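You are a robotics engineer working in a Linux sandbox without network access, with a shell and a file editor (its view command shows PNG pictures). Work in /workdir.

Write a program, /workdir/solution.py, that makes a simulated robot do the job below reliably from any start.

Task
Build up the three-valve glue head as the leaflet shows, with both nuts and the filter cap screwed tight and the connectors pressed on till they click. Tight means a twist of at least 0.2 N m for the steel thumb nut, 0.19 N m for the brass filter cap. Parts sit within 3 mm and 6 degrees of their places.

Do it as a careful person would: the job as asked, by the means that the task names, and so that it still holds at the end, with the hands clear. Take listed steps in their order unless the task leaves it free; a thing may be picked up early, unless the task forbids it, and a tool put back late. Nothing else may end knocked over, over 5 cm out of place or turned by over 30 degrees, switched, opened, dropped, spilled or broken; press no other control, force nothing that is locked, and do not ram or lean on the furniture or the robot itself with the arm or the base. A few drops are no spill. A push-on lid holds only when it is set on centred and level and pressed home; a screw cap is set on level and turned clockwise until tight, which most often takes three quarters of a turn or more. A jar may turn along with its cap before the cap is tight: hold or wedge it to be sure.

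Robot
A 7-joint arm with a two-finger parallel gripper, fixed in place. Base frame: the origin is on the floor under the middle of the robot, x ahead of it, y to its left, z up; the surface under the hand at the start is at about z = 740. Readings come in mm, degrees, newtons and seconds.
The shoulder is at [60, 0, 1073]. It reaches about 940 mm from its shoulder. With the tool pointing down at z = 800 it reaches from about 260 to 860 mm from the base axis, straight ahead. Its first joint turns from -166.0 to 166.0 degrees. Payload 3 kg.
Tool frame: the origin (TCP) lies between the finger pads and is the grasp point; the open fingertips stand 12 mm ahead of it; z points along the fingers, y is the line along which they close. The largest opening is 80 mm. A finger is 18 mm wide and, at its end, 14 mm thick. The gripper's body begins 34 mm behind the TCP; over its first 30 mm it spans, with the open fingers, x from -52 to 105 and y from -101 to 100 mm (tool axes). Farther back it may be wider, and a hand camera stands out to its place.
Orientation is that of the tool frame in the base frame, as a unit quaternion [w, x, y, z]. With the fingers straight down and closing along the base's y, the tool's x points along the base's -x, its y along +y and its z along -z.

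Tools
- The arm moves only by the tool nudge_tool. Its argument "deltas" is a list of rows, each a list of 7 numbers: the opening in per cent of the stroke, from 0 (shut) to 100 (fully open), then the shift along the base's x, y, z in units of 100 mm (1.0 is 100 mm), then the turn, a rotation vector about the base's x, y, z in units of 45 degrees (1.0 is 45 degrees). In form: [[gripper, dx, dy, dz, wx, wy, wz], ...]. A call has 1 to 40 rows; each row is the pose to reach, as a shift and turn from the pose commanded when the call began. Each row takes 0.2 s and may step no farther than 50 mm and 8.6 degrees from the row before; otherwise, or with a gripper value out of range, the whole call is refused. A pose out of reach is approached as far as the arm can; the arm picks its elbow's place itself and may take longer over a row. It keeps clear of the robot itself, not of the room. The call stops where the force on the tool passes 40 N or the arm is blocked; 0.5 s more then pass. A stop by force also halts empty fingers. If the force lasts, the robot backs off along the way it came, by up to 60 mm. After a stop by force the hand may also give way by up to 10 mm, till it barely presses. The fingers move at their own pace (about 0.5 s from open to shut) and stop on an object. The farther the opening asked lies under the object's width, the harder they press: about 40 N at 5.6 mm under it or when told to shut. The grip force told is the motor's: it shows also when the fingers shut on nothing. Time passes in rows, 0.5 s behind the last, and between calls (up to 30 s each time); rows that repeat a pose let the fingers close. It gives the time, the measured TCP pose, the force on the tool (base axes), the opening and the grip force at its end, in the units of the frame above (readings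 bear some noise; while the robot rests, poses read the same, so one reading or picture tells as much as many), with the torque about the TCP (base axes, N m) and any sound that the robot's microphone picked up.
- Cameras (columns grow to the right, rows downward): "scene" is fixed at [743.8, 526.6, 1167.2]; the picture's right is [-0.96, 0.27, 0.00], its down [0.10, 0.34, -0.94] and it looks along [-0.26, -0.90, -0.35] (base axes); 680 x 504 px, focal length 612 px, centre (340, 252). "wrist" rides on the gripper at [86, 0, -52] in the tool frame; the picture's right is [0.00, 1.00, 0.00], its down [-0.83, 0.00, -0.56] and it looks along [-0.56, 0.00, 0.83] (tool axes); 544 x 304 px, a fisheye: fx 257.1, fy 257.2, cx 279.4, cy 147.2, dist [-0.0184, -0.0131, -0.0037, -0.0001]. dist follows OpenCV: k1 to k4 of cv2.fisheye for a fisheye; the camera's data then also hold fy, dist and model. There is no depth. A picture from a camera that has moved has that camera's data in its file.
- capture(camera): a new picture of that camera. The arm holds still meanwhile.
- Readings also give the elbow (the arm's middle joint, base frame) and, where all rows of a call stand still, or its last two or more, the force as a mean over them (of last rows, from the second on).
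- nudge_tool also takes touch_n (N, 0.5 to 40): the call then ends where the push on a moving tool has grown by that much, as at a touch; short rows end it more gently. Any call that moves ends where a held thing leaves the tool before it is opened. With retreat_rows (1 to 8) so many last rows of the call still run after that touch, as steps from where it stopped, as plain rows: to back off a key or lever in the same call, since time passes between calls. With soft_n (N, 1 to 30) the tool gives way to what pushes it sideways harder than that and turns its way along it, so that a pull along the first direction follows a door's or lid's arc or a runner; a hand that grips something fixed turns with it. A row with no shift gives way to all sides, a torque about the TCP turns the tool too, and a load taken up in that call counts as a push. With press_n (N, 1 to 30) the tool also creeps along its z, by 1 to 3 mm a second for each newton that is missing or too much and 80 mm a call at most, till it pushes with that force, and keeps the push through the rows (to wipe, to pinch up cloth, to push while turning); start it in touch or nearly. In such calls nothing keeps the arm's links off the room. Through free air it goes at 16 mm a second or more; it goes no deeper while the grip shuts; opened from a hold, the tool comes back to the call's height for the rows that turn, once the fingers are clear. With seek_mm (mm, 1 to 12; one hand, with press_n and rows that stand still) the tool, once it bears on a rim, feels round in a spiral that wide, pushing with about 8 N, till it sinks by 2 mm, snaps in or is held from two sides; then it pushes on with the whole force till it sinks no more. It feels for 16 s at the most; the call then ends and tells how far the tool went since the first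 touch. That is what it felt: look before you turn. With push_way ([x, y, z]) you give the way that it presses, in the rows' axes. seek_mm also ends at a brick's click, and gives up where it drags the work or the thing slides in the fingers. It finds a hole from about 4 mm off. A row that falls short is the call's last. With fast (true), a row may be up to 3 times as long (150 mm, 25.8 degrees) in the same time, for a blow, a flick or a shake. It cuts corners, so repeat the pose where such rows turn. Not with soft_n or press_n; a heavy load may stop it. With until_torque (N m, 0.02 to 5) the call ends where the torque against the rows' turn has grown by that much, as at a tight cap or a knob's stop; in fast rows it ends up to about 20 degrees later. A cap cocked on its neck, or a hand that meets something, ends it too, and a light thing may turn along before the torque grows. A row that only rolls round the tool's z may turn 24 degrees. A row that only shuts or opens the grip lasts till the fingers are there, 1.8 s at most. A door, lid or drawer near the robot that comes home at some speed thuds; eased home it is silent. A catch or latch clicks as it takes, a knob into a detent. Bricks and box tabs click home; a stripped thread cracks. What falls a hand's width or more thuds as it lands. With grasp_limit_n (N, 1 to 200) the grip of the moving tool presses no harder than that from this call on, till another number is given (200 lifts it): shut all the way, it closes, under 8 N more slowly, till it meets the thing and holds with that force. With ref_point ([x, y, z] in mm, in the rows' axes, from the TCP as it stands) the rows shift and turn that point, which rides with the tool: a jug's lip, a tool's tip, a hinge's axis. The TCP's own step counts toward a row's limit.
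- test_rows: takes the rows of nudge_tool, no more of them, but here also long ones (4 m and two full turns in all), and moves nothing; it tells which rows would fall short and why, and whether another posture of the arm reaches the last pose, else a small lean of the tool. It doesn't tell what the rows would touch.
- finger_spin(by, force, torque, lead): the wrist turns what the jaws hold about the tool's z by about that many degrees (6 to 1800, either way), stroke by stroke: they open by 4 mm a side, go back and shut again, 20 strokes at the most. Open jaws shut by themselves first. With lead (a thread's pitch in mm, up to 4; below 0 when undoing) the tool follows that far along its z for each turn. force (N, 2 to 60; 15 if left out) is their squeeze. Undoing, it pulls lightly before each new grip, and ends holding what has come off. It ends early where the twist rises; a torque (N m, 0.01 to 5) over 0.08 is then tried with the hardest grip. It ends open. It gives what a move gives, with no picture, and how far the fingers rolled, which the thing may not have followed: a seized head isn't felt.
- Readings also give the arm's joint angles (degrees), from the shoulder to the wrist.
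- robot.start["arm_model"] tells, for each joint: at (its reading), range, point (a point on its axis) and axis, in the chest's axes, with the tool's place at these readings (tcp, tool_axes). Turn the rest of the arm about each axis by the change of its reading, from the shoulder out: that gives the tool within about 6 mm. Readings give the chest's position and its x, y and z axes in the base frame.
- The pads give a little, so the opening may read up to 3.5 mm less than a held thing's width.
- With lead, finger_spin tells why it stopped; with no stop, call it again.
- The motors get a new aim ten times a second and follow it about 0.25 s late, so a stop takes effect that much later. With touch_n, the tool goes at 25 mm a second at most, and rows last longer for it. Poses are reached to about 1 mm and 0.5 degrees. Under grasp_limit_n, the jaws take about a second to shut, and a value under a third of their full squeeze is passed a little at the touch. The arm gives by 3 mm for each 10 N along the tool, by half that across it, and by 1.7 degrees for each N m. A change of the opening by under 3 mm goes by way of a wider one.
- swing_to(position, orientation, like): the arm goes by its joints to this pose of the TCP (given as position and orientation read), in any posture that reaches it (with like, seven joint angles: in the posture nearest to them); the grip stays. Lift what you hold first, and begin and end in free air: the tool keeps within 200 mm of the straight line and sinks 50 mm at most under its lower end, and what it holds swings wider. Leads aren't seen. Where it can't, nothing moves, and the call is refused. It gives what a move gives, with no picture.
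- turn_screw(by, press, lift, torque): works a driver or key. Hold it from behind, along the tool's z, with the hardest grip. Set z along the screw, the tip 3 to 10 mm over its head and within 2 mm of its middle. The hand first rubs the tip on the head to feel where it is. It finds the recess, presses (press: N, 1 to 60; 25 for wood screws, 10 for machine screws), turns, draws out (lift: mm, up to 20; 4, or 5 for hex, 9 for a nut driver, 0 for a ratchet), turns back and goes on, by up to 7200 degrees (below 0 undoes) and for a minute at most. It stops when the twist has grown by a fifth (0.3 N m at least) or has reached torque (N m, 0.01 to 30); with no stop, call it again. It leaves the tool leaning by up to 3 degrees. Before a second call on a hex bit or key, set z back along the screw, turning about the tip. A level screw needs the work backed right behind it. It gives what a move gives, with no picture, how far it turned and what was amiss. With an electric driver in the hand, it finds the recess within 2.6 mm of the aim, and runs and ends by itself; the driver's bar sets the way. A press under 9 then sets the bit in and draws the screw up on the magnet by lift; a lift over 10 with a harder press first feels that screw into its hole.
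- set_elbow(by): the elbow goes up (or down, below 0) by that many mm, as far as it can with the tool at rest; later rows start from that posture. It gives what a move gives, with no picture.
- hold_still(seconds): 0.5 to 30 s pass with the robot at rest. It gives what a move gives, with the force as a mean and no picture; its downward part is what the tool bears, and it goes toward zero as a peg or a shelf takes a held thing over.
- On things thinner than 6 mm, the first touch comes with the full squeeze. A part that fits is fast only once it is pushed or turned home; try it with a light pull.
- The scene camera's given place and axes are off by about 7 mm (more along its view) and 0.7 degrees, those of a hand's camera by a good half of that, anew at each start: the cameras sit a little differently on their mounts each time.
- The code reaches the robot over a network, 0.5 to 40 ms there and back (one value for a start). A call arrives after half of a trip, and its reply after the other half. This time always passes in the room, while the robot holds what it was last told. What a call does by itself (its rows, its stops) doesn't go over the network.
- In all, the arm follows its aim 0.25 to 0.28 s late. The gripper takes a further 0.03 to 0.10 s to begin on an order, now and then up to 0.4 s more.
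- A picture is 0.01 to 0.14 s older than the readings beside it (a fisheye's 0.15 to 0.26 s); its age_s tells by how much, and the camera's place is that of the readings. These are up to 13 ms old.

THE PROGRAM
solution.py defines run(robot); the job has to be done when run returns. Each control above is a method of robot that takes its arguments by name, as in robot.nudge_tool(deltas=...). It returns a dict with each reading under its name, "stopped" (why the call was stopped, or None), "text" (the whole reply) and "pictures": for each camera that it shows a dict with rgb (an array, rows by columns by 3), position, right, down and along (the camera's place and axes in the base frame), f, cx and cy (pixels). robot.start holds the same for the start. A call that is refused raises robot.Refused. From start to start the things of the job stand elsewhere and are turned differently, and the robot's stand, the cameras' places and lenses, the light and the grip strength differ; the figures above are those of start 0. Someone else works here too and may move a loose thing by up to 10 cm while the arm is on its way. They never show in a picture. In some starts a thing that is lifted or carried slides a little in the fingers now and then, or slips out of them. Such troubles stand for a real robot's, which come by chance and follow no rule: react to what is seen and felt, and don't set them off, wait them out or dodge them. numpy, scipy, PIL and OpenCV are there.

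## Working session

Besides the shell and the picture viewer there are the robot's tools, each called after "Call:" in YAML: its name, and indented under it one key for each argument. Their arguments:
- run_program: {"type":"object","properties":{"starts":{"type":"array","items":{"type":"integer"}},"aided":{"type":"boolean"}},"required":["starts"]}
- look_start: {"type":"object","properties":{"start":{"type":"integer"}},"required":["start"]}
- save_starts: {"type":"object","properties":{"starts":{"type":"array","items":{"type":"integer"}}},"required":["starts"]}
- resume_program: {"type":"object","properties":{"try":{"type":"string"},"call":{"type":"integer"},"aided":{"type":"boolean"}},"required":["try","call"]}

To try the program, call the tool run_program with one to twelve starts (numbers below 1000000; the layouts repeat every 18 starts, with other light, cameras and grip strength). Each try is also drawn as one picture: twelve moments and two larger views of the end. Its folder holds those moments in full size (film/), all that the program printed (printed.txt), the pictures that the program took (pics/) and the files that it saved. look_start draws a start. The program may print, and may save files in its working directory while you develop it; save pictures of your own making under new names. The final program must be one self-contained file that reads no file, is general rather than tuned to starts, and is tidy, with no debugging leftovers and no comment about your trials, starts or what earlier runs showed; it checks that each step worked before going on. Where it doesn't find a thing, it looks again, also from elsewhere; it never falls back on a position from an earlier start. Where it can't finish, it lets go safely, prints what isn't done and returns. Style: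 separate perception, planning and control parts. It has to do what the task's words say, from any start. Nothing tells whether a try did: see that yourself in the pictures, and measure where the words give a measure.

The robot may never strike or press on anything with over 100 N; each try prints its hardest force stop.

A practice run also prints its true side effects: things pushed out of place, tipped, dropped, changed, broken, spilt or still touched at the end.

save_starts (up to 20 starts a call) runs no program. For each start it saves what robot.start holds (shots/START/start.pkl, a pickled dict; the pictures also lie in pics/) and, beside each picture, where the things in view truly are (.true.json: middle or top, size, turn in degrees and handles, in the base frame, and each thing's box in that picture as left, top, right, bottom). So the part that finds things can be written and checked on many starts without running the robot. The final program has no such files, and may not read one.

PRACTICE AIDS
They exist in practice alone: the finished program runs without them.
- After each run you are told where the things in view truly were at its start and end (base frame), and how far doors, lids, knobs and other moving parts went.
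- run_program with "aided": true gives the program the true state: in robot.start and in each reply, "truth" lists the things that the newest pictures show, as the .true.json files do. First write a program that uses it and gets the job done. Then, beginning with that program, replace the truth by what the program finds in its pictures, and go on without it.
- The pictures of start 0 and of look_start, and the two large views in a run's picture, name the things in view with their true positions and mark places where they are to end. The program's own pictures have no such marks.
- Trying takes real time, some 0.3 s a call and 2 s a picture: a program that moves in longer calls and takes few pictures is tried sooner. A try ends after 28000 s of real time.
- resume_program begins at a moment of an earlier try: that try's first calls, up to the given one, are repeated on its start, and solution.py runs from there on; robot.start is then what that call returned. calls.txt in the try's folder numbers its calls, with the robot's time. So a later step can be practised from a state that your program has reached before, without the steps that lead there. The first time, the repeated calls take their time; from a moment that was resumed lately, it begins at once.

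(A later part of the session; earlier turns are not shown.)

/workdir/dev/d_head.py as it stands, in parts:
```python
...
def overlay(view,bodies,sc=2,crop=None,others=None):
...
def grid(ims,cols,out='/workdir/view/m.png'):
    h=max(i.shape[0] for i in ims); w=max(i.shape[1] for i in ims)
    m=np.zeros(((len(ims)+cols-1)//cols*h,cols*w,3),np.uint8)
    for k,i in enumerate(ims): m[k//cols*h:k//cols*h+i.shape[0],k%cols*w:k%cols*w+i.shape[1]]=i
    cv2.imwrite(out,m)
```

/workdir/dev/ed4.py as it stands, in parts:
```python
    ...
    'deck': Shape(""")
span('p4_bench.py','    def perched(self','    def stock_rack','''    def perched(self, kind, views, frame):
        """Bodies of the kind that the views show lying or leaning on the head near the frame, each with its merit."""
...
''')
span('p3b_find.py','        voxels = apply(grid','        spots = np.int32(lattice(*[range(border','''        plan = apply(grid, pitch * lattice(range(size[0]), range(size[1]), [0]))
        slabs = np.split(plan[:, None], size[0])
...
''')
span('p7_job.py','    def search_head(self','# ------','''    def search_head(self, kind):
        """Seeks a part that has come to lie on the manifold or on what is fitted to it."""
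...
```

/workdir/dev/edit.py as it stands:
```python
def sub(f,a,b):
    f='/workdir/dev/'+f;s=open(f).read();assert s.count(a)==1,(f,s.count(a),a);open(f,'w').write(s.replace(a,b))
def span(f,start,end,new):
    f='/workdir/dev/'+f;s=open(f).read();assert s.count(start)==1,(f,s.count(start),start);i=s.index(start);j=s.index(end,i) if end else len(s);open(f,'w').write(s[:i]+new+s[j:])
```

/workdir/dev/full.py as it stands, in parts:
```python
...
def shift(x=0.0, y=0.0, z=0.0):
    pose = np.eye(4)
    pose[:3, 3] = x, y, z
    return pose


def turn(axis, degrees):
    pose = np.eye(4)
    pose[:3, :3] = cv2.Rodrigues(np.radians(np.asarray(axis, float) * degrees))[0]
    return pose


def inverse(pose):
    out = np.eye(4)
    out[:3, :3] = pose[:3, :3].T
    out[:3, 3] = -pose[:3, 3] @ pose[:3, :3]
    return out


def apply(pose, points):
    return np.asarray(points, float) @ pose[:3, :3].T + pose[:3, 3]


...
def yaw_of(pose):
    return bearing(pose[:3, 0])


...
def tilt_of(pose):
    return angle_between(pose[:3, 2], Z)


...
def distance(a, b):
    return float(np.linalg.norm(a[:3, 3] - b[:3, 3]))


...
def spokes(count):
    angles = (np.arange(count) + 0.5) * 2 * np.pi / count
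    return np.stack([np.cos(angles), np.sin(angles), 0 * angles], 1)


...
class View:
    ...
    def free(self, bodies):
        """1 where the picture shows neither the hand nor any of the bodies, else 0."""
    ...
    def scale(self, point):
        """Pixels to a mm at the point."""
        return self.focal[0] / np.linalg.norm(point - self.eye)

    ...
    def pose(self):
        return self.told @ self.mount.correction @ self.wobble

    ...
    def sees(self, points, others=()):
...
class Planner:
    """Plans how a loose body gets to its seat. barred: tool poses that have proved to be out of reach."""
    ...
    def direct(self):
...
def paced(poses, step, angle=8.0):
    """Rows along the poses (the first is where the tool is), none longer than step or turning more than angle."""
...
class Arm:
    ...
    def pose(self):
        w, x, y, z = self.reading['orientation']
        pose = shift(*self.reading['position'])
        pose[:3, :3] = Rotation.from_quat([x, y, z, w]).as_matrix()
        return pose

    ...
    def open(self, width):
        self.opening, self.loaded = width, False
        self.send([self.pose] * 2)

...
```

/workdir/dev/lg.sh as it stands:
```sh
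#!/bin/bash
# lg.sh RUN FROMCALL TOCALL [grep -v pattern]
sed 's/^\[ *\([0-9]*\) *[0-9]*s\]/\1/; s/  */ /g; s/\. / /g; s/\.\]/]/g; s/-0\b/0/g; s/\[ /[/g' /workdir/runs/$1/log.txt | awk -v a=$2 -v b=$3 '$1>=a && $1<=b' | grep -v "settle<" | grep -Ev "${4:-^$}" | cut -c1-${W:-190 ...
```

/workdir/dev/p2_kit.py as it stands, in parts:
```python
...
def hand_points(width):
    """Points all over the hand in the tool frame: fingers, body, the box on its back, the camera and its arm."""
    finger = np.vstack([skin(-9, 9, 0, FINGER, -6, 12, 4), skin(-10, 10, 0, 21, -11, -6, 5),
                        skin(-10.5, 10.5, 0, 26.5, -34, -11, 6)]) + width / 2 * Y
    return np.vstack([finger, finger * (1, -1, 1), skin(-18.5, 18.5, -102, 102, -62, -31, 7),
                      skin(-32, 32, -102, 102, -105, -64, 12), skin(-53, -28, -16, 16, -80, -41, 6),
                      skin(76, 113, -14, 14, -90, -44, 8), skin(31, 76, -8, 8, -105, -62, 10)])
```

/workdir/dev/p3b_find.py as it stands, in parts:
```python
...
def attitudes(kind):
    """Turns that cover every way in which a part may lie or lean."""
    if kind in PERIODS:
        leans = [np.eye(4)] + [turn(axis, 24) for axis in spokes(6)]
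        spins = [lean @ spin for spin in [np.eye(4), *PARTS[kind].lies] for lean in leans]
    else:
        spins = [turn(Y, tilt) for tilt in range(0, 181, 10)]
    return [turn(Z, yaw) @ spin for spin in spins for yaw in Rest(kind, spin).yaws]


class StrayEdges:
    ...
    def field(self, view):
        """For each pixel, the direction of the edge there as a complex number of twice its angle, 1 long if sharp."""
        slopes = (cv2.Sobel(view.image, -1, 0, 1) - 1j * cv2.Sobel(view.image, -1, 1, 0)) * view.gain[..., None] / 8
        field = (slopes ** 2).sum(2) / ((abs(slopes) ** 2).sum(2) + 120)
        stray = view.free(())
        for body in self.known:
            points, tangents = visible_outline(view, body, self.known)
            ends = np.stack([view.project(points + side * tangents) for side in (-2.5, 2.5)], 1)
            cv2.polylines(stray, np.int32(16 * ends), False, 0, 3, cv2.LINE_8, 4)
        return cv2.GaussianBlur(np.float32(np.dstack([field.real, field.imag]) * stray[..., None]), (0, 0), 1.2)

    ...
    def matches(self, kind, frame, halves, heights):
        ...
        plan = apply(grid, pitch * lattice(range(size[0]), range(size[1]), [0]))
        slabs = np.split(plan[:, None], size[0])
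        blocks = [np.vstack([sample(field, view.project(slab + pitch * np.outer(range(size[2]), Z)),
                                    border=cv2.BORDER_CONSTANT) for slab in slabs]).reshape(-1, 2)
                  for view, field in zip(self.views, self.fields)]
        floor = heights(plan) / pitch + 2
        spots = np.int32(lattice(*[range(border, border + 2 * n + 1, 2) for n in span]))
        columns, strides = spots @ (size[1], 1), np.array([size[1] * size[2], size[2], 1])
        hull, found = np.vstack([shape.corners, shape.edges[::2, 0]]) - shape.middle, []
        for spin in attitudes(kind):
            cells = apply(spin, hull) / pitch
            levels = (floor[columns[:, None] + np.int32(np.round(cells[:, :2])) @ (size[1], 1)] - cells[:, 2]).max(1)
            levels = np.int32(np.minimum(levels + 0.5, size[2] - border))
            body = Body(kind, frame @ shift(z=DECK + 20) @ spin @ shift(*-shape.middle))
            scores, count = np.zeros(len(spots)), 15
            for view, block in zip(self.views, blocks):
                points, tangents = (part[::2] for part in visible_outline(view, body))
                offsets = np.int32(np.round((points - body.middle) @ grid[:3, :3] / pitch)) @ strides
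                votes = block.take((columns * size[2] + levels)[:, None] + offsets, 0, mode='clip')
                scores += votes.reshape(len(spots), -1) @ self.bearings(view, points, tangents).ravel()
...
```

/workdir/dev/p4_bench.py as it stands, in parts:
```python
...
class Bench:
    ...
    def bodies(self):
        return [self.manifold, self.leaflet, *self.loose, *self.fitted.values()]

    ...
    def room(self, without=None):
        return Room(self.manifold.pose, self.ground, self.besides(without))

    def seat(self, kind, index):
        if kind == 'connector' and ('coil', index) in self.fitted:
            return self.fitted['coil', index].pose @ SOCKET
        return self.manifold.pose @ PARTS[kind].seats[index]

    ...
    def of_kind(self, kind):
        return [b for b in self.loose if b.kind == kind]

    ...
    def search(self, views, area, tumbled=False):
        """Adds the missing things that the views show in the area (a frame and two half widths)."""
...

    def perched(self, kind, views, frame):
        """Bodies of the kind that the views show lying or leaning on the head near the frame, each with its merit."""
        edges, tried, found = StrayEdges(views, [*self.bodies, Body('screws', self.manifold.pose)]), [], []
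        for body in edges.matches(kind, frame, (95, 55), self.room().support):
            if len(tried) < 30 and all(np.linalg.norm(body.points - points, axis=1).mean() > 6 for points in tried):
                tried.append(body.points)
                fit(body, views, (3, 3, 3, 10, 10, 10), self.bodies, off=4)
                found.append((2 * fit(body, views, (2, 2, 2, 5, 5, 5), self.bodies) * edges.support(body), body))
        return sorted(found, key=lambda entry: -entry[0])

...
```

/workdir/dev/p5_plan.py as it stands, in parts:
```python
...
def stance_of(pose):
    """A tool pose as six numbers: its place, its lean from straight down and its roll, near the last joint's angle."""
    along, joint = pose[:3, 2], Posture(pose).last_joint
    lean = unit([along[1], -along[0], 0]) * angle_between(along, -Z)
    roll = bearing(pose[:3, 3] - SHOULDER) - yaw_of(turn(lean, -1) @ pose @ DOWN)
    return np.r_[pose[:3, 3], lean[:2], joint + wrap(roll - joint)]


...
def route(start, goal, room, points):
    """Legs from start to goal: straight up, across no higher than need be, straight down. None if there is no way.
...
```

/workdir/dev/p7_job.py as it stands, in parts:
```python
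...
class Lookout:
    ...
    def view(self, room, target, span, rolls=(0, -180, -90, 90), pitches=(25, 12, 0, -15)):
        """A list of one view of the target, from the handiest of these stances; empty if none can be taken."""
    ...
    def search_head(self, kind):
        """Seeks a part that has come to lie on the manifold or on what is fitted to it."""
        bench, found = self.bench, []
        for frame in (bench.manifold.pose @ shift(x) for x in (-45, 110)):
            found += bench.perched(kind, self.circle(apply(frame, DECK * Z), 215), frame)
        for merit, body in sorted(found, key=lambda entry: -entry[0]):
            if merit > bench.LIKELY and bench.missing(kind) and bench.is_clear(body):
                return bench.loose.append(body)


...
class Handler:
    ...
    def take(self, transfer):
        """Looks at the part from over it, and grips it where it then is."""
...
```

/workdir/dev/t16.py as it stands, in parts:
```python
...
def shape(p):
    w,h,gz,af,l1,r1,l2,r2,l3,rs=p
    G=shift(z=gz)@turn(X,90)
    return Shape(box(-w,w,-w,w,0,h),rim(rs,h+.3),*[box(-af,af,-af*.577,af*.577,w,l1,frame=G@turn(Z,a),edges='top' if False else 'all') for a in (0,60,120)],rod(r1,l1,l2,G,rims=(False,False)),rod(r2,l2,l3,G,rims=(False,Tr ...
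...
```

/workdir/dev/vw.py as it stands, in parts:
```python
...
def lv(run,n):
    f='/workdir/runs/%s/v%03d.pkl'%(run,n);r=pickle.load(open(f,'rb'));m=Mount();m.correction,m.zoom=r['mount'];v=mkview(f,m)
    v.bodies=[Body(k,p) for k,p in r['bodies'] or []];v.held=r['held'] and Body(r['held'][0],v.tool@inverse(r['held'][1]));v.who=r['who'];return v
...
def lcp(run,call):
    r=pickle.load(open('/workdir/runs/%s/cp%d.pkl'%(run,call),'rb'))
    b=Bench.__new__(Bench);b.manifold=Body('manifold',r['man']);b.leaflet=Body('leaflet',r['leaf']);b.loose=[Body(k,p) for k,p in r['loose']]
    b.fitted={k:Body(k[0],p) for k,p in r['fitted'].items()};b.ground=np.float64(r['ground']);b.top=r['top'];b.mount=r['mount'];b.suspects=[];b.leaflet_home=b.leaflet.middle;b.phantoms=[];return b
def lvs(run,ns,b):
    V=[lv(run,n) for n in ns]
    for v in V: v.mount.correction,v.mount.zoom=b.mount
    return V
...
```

```bash
cd /workdir/dev; W=170 ./lg.sh 034_start58 296 320 | head -40; echo; W=150 ./lg.sh 034_start58 74 86; echo; W=150 ./lg.sh 034_start57 308 324 "follow|view v"
```

```text
296 move<rise<let_go<seat n5 p[-66 0.7 149 ] q3 2 q7 -71 F[0 0 -1] Tz 0.01 w 41.6 g 0 t 443 
297 view v053 inspect<seat
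297 refit on_seat<inspect<seat coil share 0.79 [0.4 0.9 0.1 0.1 0.2 0.6] truth-seen [0.1 0 0.2] tilt 0 dyaw 1
297 CHECKPOINT coil 1
297 PLAN coil at [314 -17 17] tilt 0: roll 67 lean 0 cant 0 op 50 c 3 -> roll -78 lean 0 cant 0 op 42 c 4 seat
299 follow<follow<travel<take n21 p[280.6 -28.9 87.7] q3 -29 q7 38 F[1 0 -1] Tz 0.02 w 41.6 g 0 t 448 
300 follow<follow<travel<take n4 p[314.3 -30.6 81.5] q3 -31 q7 48 F[0 -1 0] Tz 0.01 w 41.6 g 0 t 449 
301 open<take n2 p[314.3 -30.6 81.5] q3 -31 q7 48 F[0 0 0] Tz 0.00 w 49.7 g 0 t 450 
302 view v054 take
302 confirm take coil [314 -17 17] True 0.76(0.72) 0.21(0.44) 0.20(0.43) 0.48(0.67) truth-seen [0.1 1.4 0 ] tilt 0 dyaw 0
303 approach<take n6 p[313.8 -29.6 37.3] q3 -26 q7 44 F[1 0 1] Tz 0.05 w 49.7 g 0 t 453 {'touch_n': 8} 
304 move<approach<take n3 p[314.1 -30.4 31.9] q3 -26 q7 44 F[0 0 0] Tz 0.02 w 49.7 g 0 t 454 {'touch_n': 8} 
305 squeeze<take n2 p[314 -30.5 31.9] q3 -26 q7 44 F[0 0 0] Tz 0.03 w 33.9 g 37 t 456 {'grasp_limit_n': 35.0} 
306 move<rise<lift n3 p[314.1 -30.5 41.7] q3 -27 q7 44 F[0 0 -2] Tz 0.03 w 33.9 g 37 t 457 {'touch_n': 15} 
309 follow<follow<travel<seat n26 p[26.5 1.8 159.8] q3 -2 q7 -66 F[0 0 -1] Tz 0.05 w 33.9 g 37 t 463 
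310 follow<follow<travel<seat n9 p[-1.9 7.8 131.4] q3 -1 q7 -78 F[-1 -1 3] Tz 0.00 w 33.9 g 36 t 465 stopped in row 8: force passed its limit at 42 N (the readings are fr
310 TROUBLE coil 1 the arm was stopped on its way (stopped in row 8: the force on the tool passed its limit at 42 N (the readings are from after the stop); the commanded 
310 CHECKPOINT coil 1
312 follow<follow<travel<seat n6 p[0.5 0.5 152.8] q3 -1 q7 -79 F[0 0 -2] Tz 0.00 w 33.9 g 37 t 467 
313 follow<follow<travel<seat n3 p[0.4 0 151.7] q3 -1 q7 -79 F[0 0 -2] Tz 0.01 w 33.9 g 37 t 468 
314 view v055 seat
314 slide coil None truth-seen [0.1 0.9 3.2] tilt 1 dyaw 0
315 move<insert<seat n5 p[0.4 0.3 137.9] q3 0 q7 -79 F[1 1 -1] Tz 0.00 w 33.9 g 36 t 470 {'touch_n': 8} 

74 move<unload<let_go<seat n4 p[-66.7 0.5 71.3] q3 19 q7 -67 F[-1 -1 3] Tz 0.01 w 24.6 g 37 t 130 
75 open<let_go<seat n2 p[-66.8 0.7 70.5] q3 19 q7 -67 F[0 0 1] Tz 0.02 w 33.5 g 0 t 132 
76 move<rise<let_go<seat n5 p[-66.1 0.5 120.2] q3 23 q7 -72 F[0 0 0] Tz 0.03 w 33.5 g 0 t 133 
77 view v022 inspect<seat
77 refit on_seat<inspect<seat seal share 0.86 [0.3 0.1 0.6 0.3 0.5 0 ] truth-seen [0.4 0.3 0.6] tilt 0 dyaw 0
77 CHECKPOINT seal 1
77 PLAN seal at [-163 43 4] tilt 0: roll -19 lean 0 cant 0 op 42 c 2 -> roll -38 lean 0 cant 0 op 34 c 55 seat
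79 follow<follow<travel<take n11 p[-163.4 42.3 72.9] q3 15 q7 -10 F[0 0 0] Tz 0.00 w 33.5 g 0 t 141 
80 follow<follow<travel<take n3 p[-162.5 43.9 64.3] q3 14 q7 -10 F[0 0 0] Tz 0.00 w 33.5 g 0 t 142 
81 open<take n2 p[-162.6 43.3 64.1] q3 14 q7 -10 F[0 0 0] Tz 0.03 w 41.7 g 0 t 143 
82 view v023 take
82 confirm take seal [-164 43 4] True 0.76(0.67) truth-seen [0 0 0] tilt 0 dyaw 0
83 approach<take n6 p[-163.9 42.9 18 ] q3 14 q7 -8 F[0 0 0] Tz 0.00 w 41.7 g 0 t 146 {'touch_n': 8} 
84 move<approach<take n3 p[-163.5 42.9 13.6] q3 14 q7 -8 F[0 0 1] Tz 0.02 w 41.7 g 0 t 147 {'touch_n': 8} 
85 squeeze<take n2 p[-163.4 43.2 13.7] q3 14 q7 -8 F[0 0 1] Tz 0.00 w 0.1 g 28 t 148 {'grasp_limit_n': 35.0} 
85 TROUBLE seal 1 the fingers closed to 0.1 mm
86 open<withdraw n2 p[-163.4 43.2 13.7] q3 14 q7 -8 F[0 0 0] Tz 0.01 w 8.0 g 0 t 149 

311 insert<seat n14 p[-65.1 1.1 104.3] q3 -6 q7 -75 F[1 0 0] Tz 0.03 w 33.6 g 31 t 477 {'touch_n': 8} stopped in row 14: force changed by as much as w
312 unload<let_go<seat n3 p[-65.1 1.1 104.3] q3 -6 q7 -75 F[0 0 1] Tz 0.02 w 33.6 g 31 t 478 
313 open<let_go<seat n2 p[-64.9 0.3 104.1] q3 -6 q7 -75 F[0 0 0] Tz 0.02 w 42.3 g 0 t 479 
314 move<rise<let_go<seat n5 p[-64.9 0.5 153.5] q3 -6 q7 -74 F[0 0 1] Tz 0.05 w 42.3 g 0 t 481 
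315 refit on_seat<inspect<seat coil share 0.73 [0.2 0.7 0.1 0.1 0.2 -5.6] truth-seen [0.7 0.1 0.2] tilt 0 dyaw 1
324 refit on_seat<inspect<seat coil share 0.72 [0.4 0.8 0.2 0.2 0.2 -5.5] truth-seen [0.7 0.3 0.2] tilt 0 dyaw 1
324 TROUBLE coil 0 it does not sit right
324 CHECKPOINT coil 0
324 PLAN coil at [-66 -12 87] tilt 0: roll -66 lean 0 cant 0 op 50 c 1 -> roll -71 lean 0 cant 0 op 42 c 0 seat
```

```bash
cd /workdir/dev; W=150 ./lg.sh 034_start57 297 311 ; cat > t63.py <<'EOF'
__name__='x';exec(open('vw.py').read())
b=lcp('034_start58',297);body=min(b.of_kind('coil'),key=lambda c:np.linalg.norm(apply(inverse(b.manifold.pose),c.middle)-(314,-17,17)))
p=Planner(b,body,b.seat('coil',1),[]);T=p.direct();b.loose.remove(body);room=b.room()
pts=np.vstack([hand_points(42),apply(inverse(T.hold),SHAPES['coil'].corners)])
start=shift(z=10)@T.take.pose;goal=shift(z=49)@T.leave.pose
legs=route(start,goal,room,pts)
for leg,speed in zip(legs,(15,25,15)):
    print('leg',len(leg),[tuple(int(v) for v in np.round(np.r_[apply(inverse(b.manifold.pose),q[:3,3]),stance_of(q)[5]])) for q in paced(leg,speed)])
EOF
python3 t63.py; grep -h "follow<follow<travel" ../runs/034_start5[1357]/log.txt | awk '{print $4}' | sort | uniq -c | sort -rn | head -3
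```

```text
297 approach<take n6 p[420.9 -147.7 36.6] q3 -23 q7 -52 F[1 0 0] Tz 0.02 w 50.4 g 0 t 455 {'touch_n': 8} 
298 move<approach<take n3 p[420.2 -148.4 31.3] q3 -23 q7 -54 F[0 0 1] Tz 0.01 w 50.4 g 0 t 456 {'touch_n': 8} 
300 squeeze<take n2 p[421.1 -149.1 32.6] q3 -23 q7 -53 F[0 0 0] Tz 0.02 w 33.9 g 32 t 458 {'grasp_limit_n': 35.0} 
301 move<rise<lift n3 p[420.6 -148.7 42.6] q3 -24 q7 -53 F[0 0 0] Tz 0.04 w 33.9 g 32 t 459 {'touch_n': 15} 
303 follow<follow<travel<seat n29 p[-63.6 0.4 167.8] q3 -6 q7 -74 F[0 1 -1] Tz 0.02 w 33.6 g 31 t 466 
304 follow<follow<travel<seat n4 p[-65.8 0.4 152 ] q3 -6 q7 -74 F[0 0 -1] Tz 0.02 w 33.6 g 31 t 467 
305 view v049 seat
305 slide coil None truth-seen [0.3 0.1 -1.5] tilt 2 dyaw -5
306 move<insert<seat n5 p[-64.4 0.8 138.2] q3 -5 q7 -74 F[-1 0 -1] Tz 0.00 w 33.6 g 31 t 470 {'touch_n': 8} 
311 insert<seat n14 p[-65.1 1.1 104.3] q3 -6 q7 -75 F[1 0 0] Tz 0.03 w 33.6 g 31 t 477 {'touch_n': 8} stopped in row 14: force changed by as much as w
leg 2 [(314, -30, 54, 67), (314, -30, 67, 67), (314, -30, 80, 67), (314, -30, 92, 67)]
leg 62 [(300, -29, 92, 60), (286, -28, 92, 54), (273, -26, 92, 48), (259, -25, 92, 41), (245, -24, 92, 35), (232, -22, 92, 29), (218, -21, 98, 23), (205, -20, 110, 16), (191, -18, 110, 10), (177, -17, 110, 4), (164, -16, 110, -2), (150, -14, 110, -9), (137, -13, 122, -15), (123, -12, 141, -21), (109, -11, 156, -28), (96, -9, 157, -34), (82, -8, 165, -40), (69, -7, 168, -46), (55, -5, 168, -53), (41, -4, 168, -59), (28, -3, 168, -65), (14, -1, 168, -72), (0, 0, 168, -78)]
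leg 2 [(0, 0, 160, -78), (0, 0, 151, -78)]
    167 follow<follow<travel<take
    151 follow<follow<travel<seat
     21 follow<follow<travel<set_dow
```

```bash
cd /workdir/runs/034_start58; grep -E "^\[ *(30[6-9]|31[01]) " log.txt | cut -c1-330; grep -E "^ *(30[6-9]|31[01])\b" calls.txt | cut -c1-200
```

```text
[ 306  642s]    move<rise<lift               n3  p[314.1 -30.5  41.7] q3 -27 q7 44 F[-0.  0. -2.] Tz 0.03 w 33.9 g 37 t 457 {'touch_n': 15} 
[ 309  648s]    follow<follow<travel<seat    n26 p[ 26.5   1.8 159.8] q3 -2 q7 -66 F[ 0.  0. -1.] Tz -0.05 w 33.9 g 37 t 463  
[ 310  652s]    follow<follow<travel<seat    n9  p[ -1.9   7.8 131.4] q3 -1 q7 -78 F[-1. -1.  3.] Tz 0.00 w 33.9 g 36 t 465  stopped in row 8: force passed its limit at 42 N (the readings are from after the stop)
[ 310  652s] TROUBLE coil 1 the arm was stopped on its way (stopped in row 8: the force on the tool passed its limit at 42 N (the readings are from after the stop); the commanded pose is now the measured one)
[ 310  652s] CHECKPOINT coil 1
306 456.6 s nudge_tool
307 456.8 s test_rows
308 456.9 s test_rows
309 462.6 s nudge_tool
310 464.7 s nudge_tool
311 464.8 s test_rows
```

```bash
cd /workdir/dev; grep -E "CHECKPOINT conn|slide conn|refit.*conn|refit locate|DROP |PLAN conn" ../runs/034_start51/log.txt | sed 's/  */ /g' | cut -c1-170; grep -h "refit on_seat<inspect.* connector" ../runs/03[1-4]*/log.txt | sed 's/.*share//; s/[][]/ /g' | awk '{printf "%.0f ", $7}' ; echo; grep -h "slide coil" ../runs/03[1-4]*/log.txt | awk '{printf "%s ", $NF}'; echo;  grep -h "slide connector" ../runs/03[1-4]*/log.txt | awk '{printf "%s ", $NF}'
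```

```text
[ 645 1097s] CHECKPOINT connector 0
[ 645 1098s] PLAN connector at [ 76. 119. 12.] tilt 0: roll -30 lean 0 cant 0 op 37 c 0 -> roll 9 lean 0 cant 0 op 29 c 5 seat
[ 659 1111s] slide connector None (no truth near)
[ 659 1111s] refit locate_coil<seat coil share 0.78 [-1.2 0.8 0.1 -0. -0. 0.5] truth-seen [-0.4 -0.3 -0.1] tilt 0 dyaw 0
[ 668 1131s] refit on_seat<inspect<seat connector share 0.68 [-0.1 0.1 1.3 3.2 -0. -0.2] (no truth near)
[ 668 1131s] CHECKPOINT connector 1
[ 668 1132s] PLAN connector at [ 203. -133. 12.] tilt 0: roll 14 lean 0 cant 0 op 37 c 4 -> roll 1 lean 0 cant 0 op 29 c 4 seat
[ 682 1141s] DROP connector [ 31. -7. 154.]
[ 683 1141s] CHECKPOINT connector 1
[ 692 1146s] refit on_seat<seek connector share 0.22 [ 0.6 -0. -1.8 0.7 -2.9 2. ] (no truth near)
[ 725 1206s] PLAN connector at [ 31. -13. 141.] tilt 0: roll -1 lean 0 cant 0 op 37 c 2 -> roll 1 lean 0 cant 0 op 29 c 4 seat
[ 740 1221s] slide connector None truth-seen [ 0.9 -0.4 -0.3] tilt 1 dyaw 0
[ 740 1221s] refit locate_coil<seat coil share 0.78 [0.2 0.4 0.1 0.1 0. 0.5] truth-seen [-0. -0.7 -0.1] tilt 0 dyaw -1
[ 750 1243s] refit on_seat<inspect<seat connector share 0.72 [ 0. 0.1 1.3 3.8 0.5 -0.1] truth-seen [ 0.7 -0.3 -0.7] tilt 1 dyaw -0
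[ 750 1243s] CHECKPOINT connector 2
[ 750 1243s] PLAN connector at [236. 4. 12.] tilt 0: roll -100 lean 0 cant 0 op 37 c 2 -> roll -6 lean 0 cant 0 op 29 c 7 seat
[ 764 1255s] slide connector None truth-seen [-0.9 -0.2 0.7] tilt 0 dyaw -0
[ 764 1255s] refit locate_coil<seat coil share 0.74 [-0. 0.3 0. -0. -0. 0.4] truth-seen [-0. -0.1 -0.1] tilt 0 dyaw -0
[ 774 1278s] refit on_seat<inspect<seat connector share 0.68 [0. 0. 1.8 4. 0.7 0.7] truth-seen [ 0.8 0.2 -1.2] tilt 0 dyaw -1
[ 792 1289s] DROP filter [-18. 18. 174.]
[ 842 1343s] DROP cap [-26. -20. 175.]
0 -1 -0 -1 1 -0 0 1 -0 0 0 1 -1 0 -0 0 1 0 -1 1 -0 -1 0 -0 -1 1 -0 0 -0 -0 -0 1 0 -1 -1 -1 -1 0 0 -1 0 0 -0 1 0 -0 0 0 -1 1 0 0 -0 -0 0 -0 -0 -0 1 -0 1 1 1 1 2 0 
1 0 0 0 0 0 -0 -0 0 0 -0 -0 -0 -0 0 0 0 0 0 -1 0 0 -0 -3 -3 1 2 1 -1 -0 0 -0 -0 1 1 1 0 -0 -1 0 0 -0 1 0 1 0 -0 -0 5 -0 -1 1 -0 -0 -0 -0 -0 0 -0 0 -1 0 0 -0 1 0 0 -3 0 -0 -0 0 2 -0 1 0 0 -0 0 4 4 -0 1 0 0 -0 0 -1 1 1 -5 -0 6 0 -0 0 0 0 
0 near) -0 -0 -1 -0 0 -0 near) -0 -0 -0 near) -1 -0 -1 near) near) 0 0 0 near) 1 1 -0 -1 near) near) near) 0 0 -1 near) 0 -0 -0 near) -0 near) -0 0 near) 0 0 -0 -1 near) near) 0 0 -0 near) -0 0 -0 -1 near) -0 -0 near) 0 near) 0 -0 -0 near) 0 0 -0 near) 0 
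```

```bash
cd /workdir/dev; W=160 ./lg.sh 034_start58 355 402 "follow|view v|CHECKP|withdraw|candid|confirm review|open<" | head -30;  W=200 ./lg.sh 034_start58 797 860 "follow|view v|CHECKP|withdraw|confirm review|open<|elbow|\[\]" | sed 's/array//g'| head -24
```

```text
361 PLAN coil at [-39 195 17] tilt 90: roll -12 lean 0 cant 0 op 49 c 41 -> roll -66 lean 0 cant 0 op 53 c 351 TABLE
366 confirm take coil [-39 195 17] True 0.60(0.60) truth-seen [0.2 0.4 0.2] tilt 90 dyaw 10
367 approach<take n6 p[-23.8 195.6 32.8] q3 -9 q7 -17 F[0 0 2] Tz 0.01 w 48.8 g 0 t 537 {'touch_n': 8} stopped in row 6: force changed by as much as was asked
368 unload<approach<take n3 p[-23.8 195.6 32.9] q3 -9 q7 -17 F[-1 0 1] Tz 0.02 w 48.8 g 0 t 538 
368 TROUBLE coil 2 the fingers met something on their way down
378 PLAN coil at [-34 199 17] tilt 90: roll -3 lean 0 cant 0 op 56 c 81 -> roll -51 lean 0 cant 0 op 56 c 350 TABLE
383 confirm take coil [-34 200 17] True 0.62(0.64) truth-seen [0.7 0.4 0.2] tilt 90 dyaw 30
384 approach<take n6 p[-18.5 199.6 40.1] q3 -11 q7 -10 F[-1 0 2] Tz 0.00 w 56.3 g 0 t 564 {'touch_n': 8} stopped in row 5: force changed by as much as was asked
385 unload<approach<take n3 p[-17.5 198.6 40.3] q3 -12 q7 -10 F[0 0 1] Tz 0.00 w 56.3 g 0 t 566 
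385 TROUBLE coil 2 the fingers met something on their way down
395 PLAN coil at [-30 203 17] tilt 90: roll -3 lean 10 cant 0 op 56 c 87 -> roll -51 lean 10 cant 0 op 56 c 357 TABLE
400 confirm take coil [-31 204 17] True 0.36(0.58) truth-seen [-1.3 0.8 0.2] tilt 90 dyaw 22
401 approach<take n6 p[-16.5 202.9 36.7] q3 -13 q7 -16 F[-1 0 1] Tz 0.02 w 56.4 g 1 t 591 {'touch_n': 8} stopped in row 6: force changed by as much as was asked
402 unload<approach<take n3 p[-16.5 202.9 36.8] q3 -13 q7 -15 F[0 1 1] Tz 0.00 w 56.4 g 0 t 592 
402 TROUBLE coil 2 the fingers met something on their way down
797 DROP nut [112 8 130]
797 TROUBLE nut 1 let go on purpose
808 candidates nut [('0.29', ([89., 101., 13]), 90), ('0.24', ([88., 99., 11]), 50), ('0.24', ([89., 101., 8]), 0)]
817 candidates nut [('0.33', ([89., 103., 13]), 90), ('0.29', ([86., 99., 11]), 50), ('0.14', ([87., 97., 8]), 180)]
826 PERCHED nut [('0.31', ([-60., 24., 53]), 108), ('0.21', ([33., -25., 67]), 104)]
835 PERCHED nut [('0.10', ([181., 0., 9]), 9), ('0.10', ([181., -18., 10]), 167)]
859 candidates nut [('0.47', ([223., 399., 11]), 50), ('0.43', ([86., 98., 13]), 90), ('0.43', ([171., 401., 11]), 50), ('0.37', ([-181., 418., 11]), 50)]
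859 SHOVE None False
859 HINDRANCE None
859 EASE None
859 TROUBLE nut 1 the hand cannot get round it as it lies
860 move<rise<finish n6 p[384.7 114.3 295.3] q3 -18 q7 -188 F[1 0 0] Tz 0.02 w 10.2 g 0 t 1301 
860 END rss 392
```

```bash
cd /workdir/dev; grep -E "^\[ *(366|383|400|81[0-7]|80[0-8]|85[0-9]) .*view v" ../runs/034_start58/log.txt | awk '{printf "%s %s; ", $2,$5}'; cat > t64.py <<'EOF'
__name__='x';exec(open('vw.py').read())
import re
def vn(run,call): return int([re.search(r'view v(\d+)',l)[1] for l in open('/workdir/runs/%s/log.txt'%run) if 'view v' in l and int(l[1:5])>=call][0])
run='034_start58';ims=[]
for c in (366,383,400):
    v=lv(run,vn(run,c));coil=[b for b in v.bodies if b.kind=='coil' and tilt_of(b.pose)>45][0]
    ims.append(overlay(v,[coil,v.bodies[1]],2,(coil.middle,75),v.bodies))
    print([ (t['name'],np.round(t['centre']),t['yaw'],t['tilt']) for t in v.truth if 'leaf' in t['name']],np.round(v.bodies[1].middle),yaw_of(v.bodies[1].pose))
for n in range(vn(run,809),vn(run,809)+3):
    v=lv(run,n);ims.append(overlay(v,[],3,(apply(v.bodies[0].pose,(88,100,13)),50)))
grid(ims,3)
EOF
python3 t64.py
```

```text
366 v064; 383 v068; 400 v072; 802 v126; 805 v127; 808 v128; 811 v129; 814 v130; 817 v131; 850 v142; 853 v143; 856 v144; 859 v145; [] [911.  95. 875.] -92.68953230559225
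[] [911.  95. 875.] -92.68953230559225
[] [911.  95. 875.] -92.68953230559225
```

View /workdir/view/m.png

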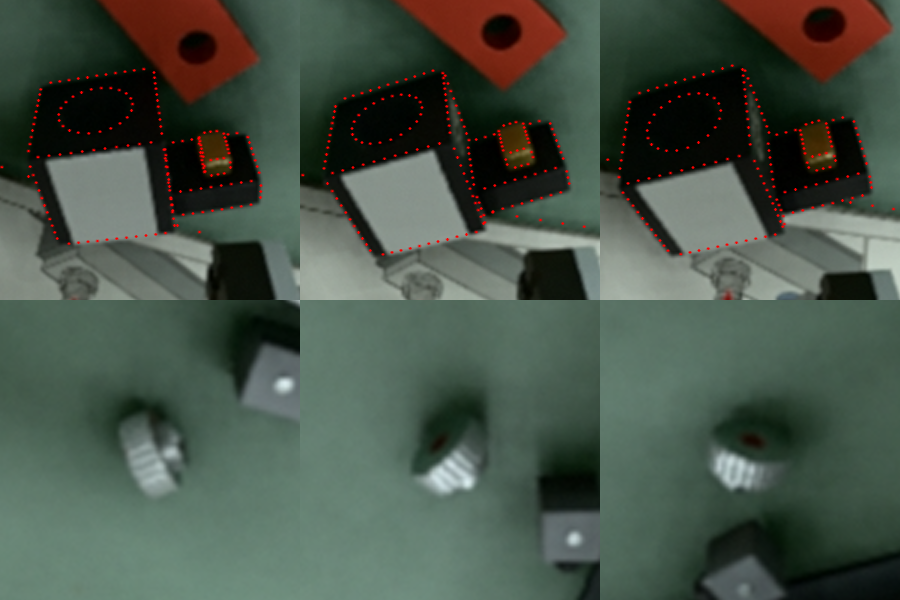

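```bash
cd /workdir/dev; W=200 ./lg.sh 034_start55 677 890 "follow|view v|CHECKP|withdraw|confirm|open<|elbow|\[\]|move<|insert|approach|unload|squeeze|refit|slide" | sed 's/array//g'| head -16; cat > t65.py <<'EOF'
__name__='x';exec(open('vw.py').read())
import re
def vn(run,call): return int([re.search(r'view v(\d+)',l)[1] for l in open('/workdir/runs/%s/log.txt'%run) if 'view v' in l and int(l[1:5])>=call][0])
run='034_start55';ims=[];P=np.array([606,567,752.])
V=[lv(run,n) for n in range(vn(run,678),vn(run,887))];V=[v for v in V if v.sees(P[None],v.bodies[:2])[0]];V.sort(key=lambda v:-v.scale(P))
print(len(V),[(v.name[-8:-4],round(v.scale(P),2)) for v in V[:6]])
ims=[overlay(v,v.bodies[1:],3,(P,50)) for v in V[:3]]
run='034_start57';P=np.array([377,515,751.]);n=vn(run,899)
ims+=[overlay(v:=lv(run,k),[b for b in v.bodies if b.kind=='connector'],3,(P,50),v.bodies) for k in range(n,n+3)]
grid(ims,3)
EOF
python3 t65.py
```

```text
677 DROP connector [119 5 112]
677 TROUBLE connector 1 let go on purpose
688 candidates connector [('0.37', ([42., 193., 11]), 90), ('0.34', ([43., 192., 12]), 180), ('0.34', ([43., 191., 12]), 0), ('0.33', ([39., 189., 12]), 180)]
697 candidates connector [('0.26', ([41., 197., 11]), 90), ('0.18', ([42., 195., 12]), 180)]
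706 PERCHED connector [('0.09', ([-26., -28., 79]), 96), ('0.08', ([25., -30., 72]), 112)]
715 PERCHED connector [('0.11', ([179., -15., 18]), 92), ('0.11', ([177., 8., 11]), 91)]
740 candidates connector [('0.27', ([43., 193., 11]), 90), ('0.26', ([43., 192., 12]), 0), ('0.25', ([35., 193., 11]), 90), ('0.22', ([44., 192., 12]), 180)]
749 candidates connector [('0.27', ([40., 196., 11]), 90), ('0.24', ([42., 196., 11]), 90), ('0.23', ([41., 197., 12]), 0), ('0.21', ([41., 196., 12]), 180)]
749 PLAN connector at [86 66 12] tilt 0: roll -161 lean 15 cant 0 op 53 c 128 -> roll -56 lean 15 cant 0 op 54 c 210 TABLE
777 candidates connector [('0.72', ([321., -53., 12]), 0), ('0.72', ([321., -53., 12]), 0), ('0.57', ([321., -53., 12]), 180), ('0.57', ([321., -53., 12]), 180)]
802 candidates connector [('0.30', ([40., 189., 11]), 90), ('0.29', ([46., 195., 11]), 90), ('0.29', ([47., 194., 11]), 90), ('0.29', ([39., 190., 12]), 180)]
811 candidates connector [('0.24', ([41., 196., 11]), 90), ('0.23', ([41., 196., 11]), 90), ('0.17', ([41., 196., 12]), 180)]
811 PLAN connector at [321 -53 12] tilt 0: roll -126 lean 0 cant 0 op 37 c 2 -> roll 5 lean 0 cant 0 op 29 c 8 seat
859 candidates connector [('0.38', ([38., 187., 11]), 90), ('0.37', ([44., 193., 11]), 90), ('0.36', ([44., 191., 11]), 90), ('0.35', ([44., 192., 12]), 180)]
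868 candidates connector [('0.22', ([41., 196., 11]), 90), ('0.21', ([41., 196., 12]), 180), ('0.14', ([38., 187., 12]), 180), ('0.12', ([34., 193., 12]), 180)]
878 PERCHED connector [('0.20', ([24., -31., 72]), 103), ('0.14', ([-34., -26., 70]), 98)]
38 [('v094', np.float64(1.04)), ('v124', np.float64(1.03)), ('v125', np.float64(1.02)), ('v109', np.float64(1.02)), ('v110', np.float64(1.02)), ('v079', np.float64(1.02))]
```

View /workdir/view/m.png

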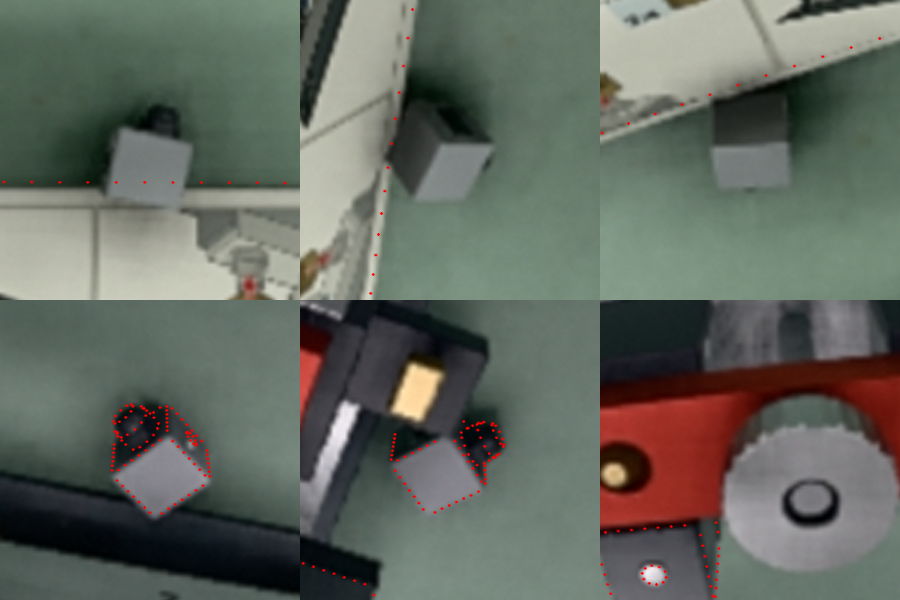

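```bash
cd /workdir/dev; cat > ed5.py <<'EOF'
from edit import *
sub('p3b_find.py',"""        leans = [np.eye(4)] + [turn(axis, 24) for axis in spokes(6)]
""","""        leans = [np.eye(4)] + [turn(axis, 24) for axis in spokes(6)]
        leans += [turn(Y, pitch) for pitch in (-14, -8, -4, 4, 8, 14) if kind == 'bar']
""")
sub('p3b_find.py',"""        hull, found = np.vstack([shape.corners, shape.edges[::2, 0]]) - shape.middle, []
""","""        hull, found = np.vstack([shape.corners, shape.edges[::2, 0]]) - shape.middle, []
        if kind == 'bar':
            hull = np.vstack([hull, hull * (1, 0.6, 1), hull * (1, 0.2, 1)])
""")
sub('p3b_find.py',"        stray = view.free(())\n","        stray = view.free([body for body in self.known if body.kind == 'leaflet'])\n")
sub('p4_bench.py',"def perched(self, kind, views, frame):","def perched(self, kind, views, frame, halves):")
sub('p4_bench.py',"frame, (95, 55), self.room()","frame, halves, self.room()")
sub('p7_job.py',"215), frame)","215), frame, (95, 55))")
EOF
python3 ed5.py; cat > t66.py <<'EOF'
__name__='x';exec(open('vw.py').read())
import re
def vn(run,call): return int([re.search(r'view v(\d+)',l)[1] for l in open('/workdir/runs/%s/log.txt'%run) if 'view v' in l and int(l[1:5])>=call][0])
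def case(run,call,kind,at,halves):
    cps=sorted(int(f.split('cp')[-1][:-4]) for f in glob.glob('/workdir/runs/%s/cp*'%run));b=lcp(run,max(c for c in cps if c<call))
    n=vn(run,call);V=lvs(run,range(n-2,n+1),b);b.loose=[x for x in V[0].bodies[2:] if all(distance(x.pose,f.pose)>1 for f in b.fitted.values())]
    t=time.time();F=b.perched(kind,V,b.manifold.pose@shift(*at),halves)
    print(run,call,kind,len(attitudes(kind)),'%.0fs'%(time.time()-t),[('%.2f'%s,tuple(np.int32(apply(inverse(b.manifold.pose),x.middle)).tolist()),round(tilt_of(x.pose))) for s,x in F[:3]],flush=True)
    return [overlay(v,[F[0][1]],150/(40+F[0][1].shape.radius*.8),(F[0][1].middle,40+F[0][1].shape.radius*.8),b.bodies) for v in V]
if len(sys.argv)>1:
  ims=[]
  for a in sys.argv[1:]: ims+=eval('case(%s)'%a)
  grid([cv2.resize(i,(250,250)) for i in ims],6 if len(ims)>6 else 3)
EOF
python3 t66.py "'034_start55',697,'connector',(42,193),(30,30)" "'034_start58',817,'nut',(89,101),(30,30)" "'034_start54',450,'bar',(-45,0),(95,55)" "'034_start52',296,'seal',(-45,0),(95,55)"
```

```text
034_start55 697 connector 1085 5s [('0.45', (39, 189, 12), 89), ('0.44', (39, 189, 12), 89), ('0.36', (38, 190, 12), 92)]
034_start58 817 nut 529 3s [('0.32', (85, 97, 13), 90), ('0.19', (89, 102, 13), 89), ('0.16', (84, 98, 11), 55)]
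034_start54 450 bar 2000 32s [('0.40', (-17, 28, 12), 94), ('0.32', (-4, 31, 28), 111), ('0.31', (-17, 37, 32), 101)]
034_start52 296 seal 529 5s [('0.34', (-39, -32, 20), 72), ('0.33', (-38, -32, 21), 107), ('0.14', (-79, 31, 16), 110)]
```

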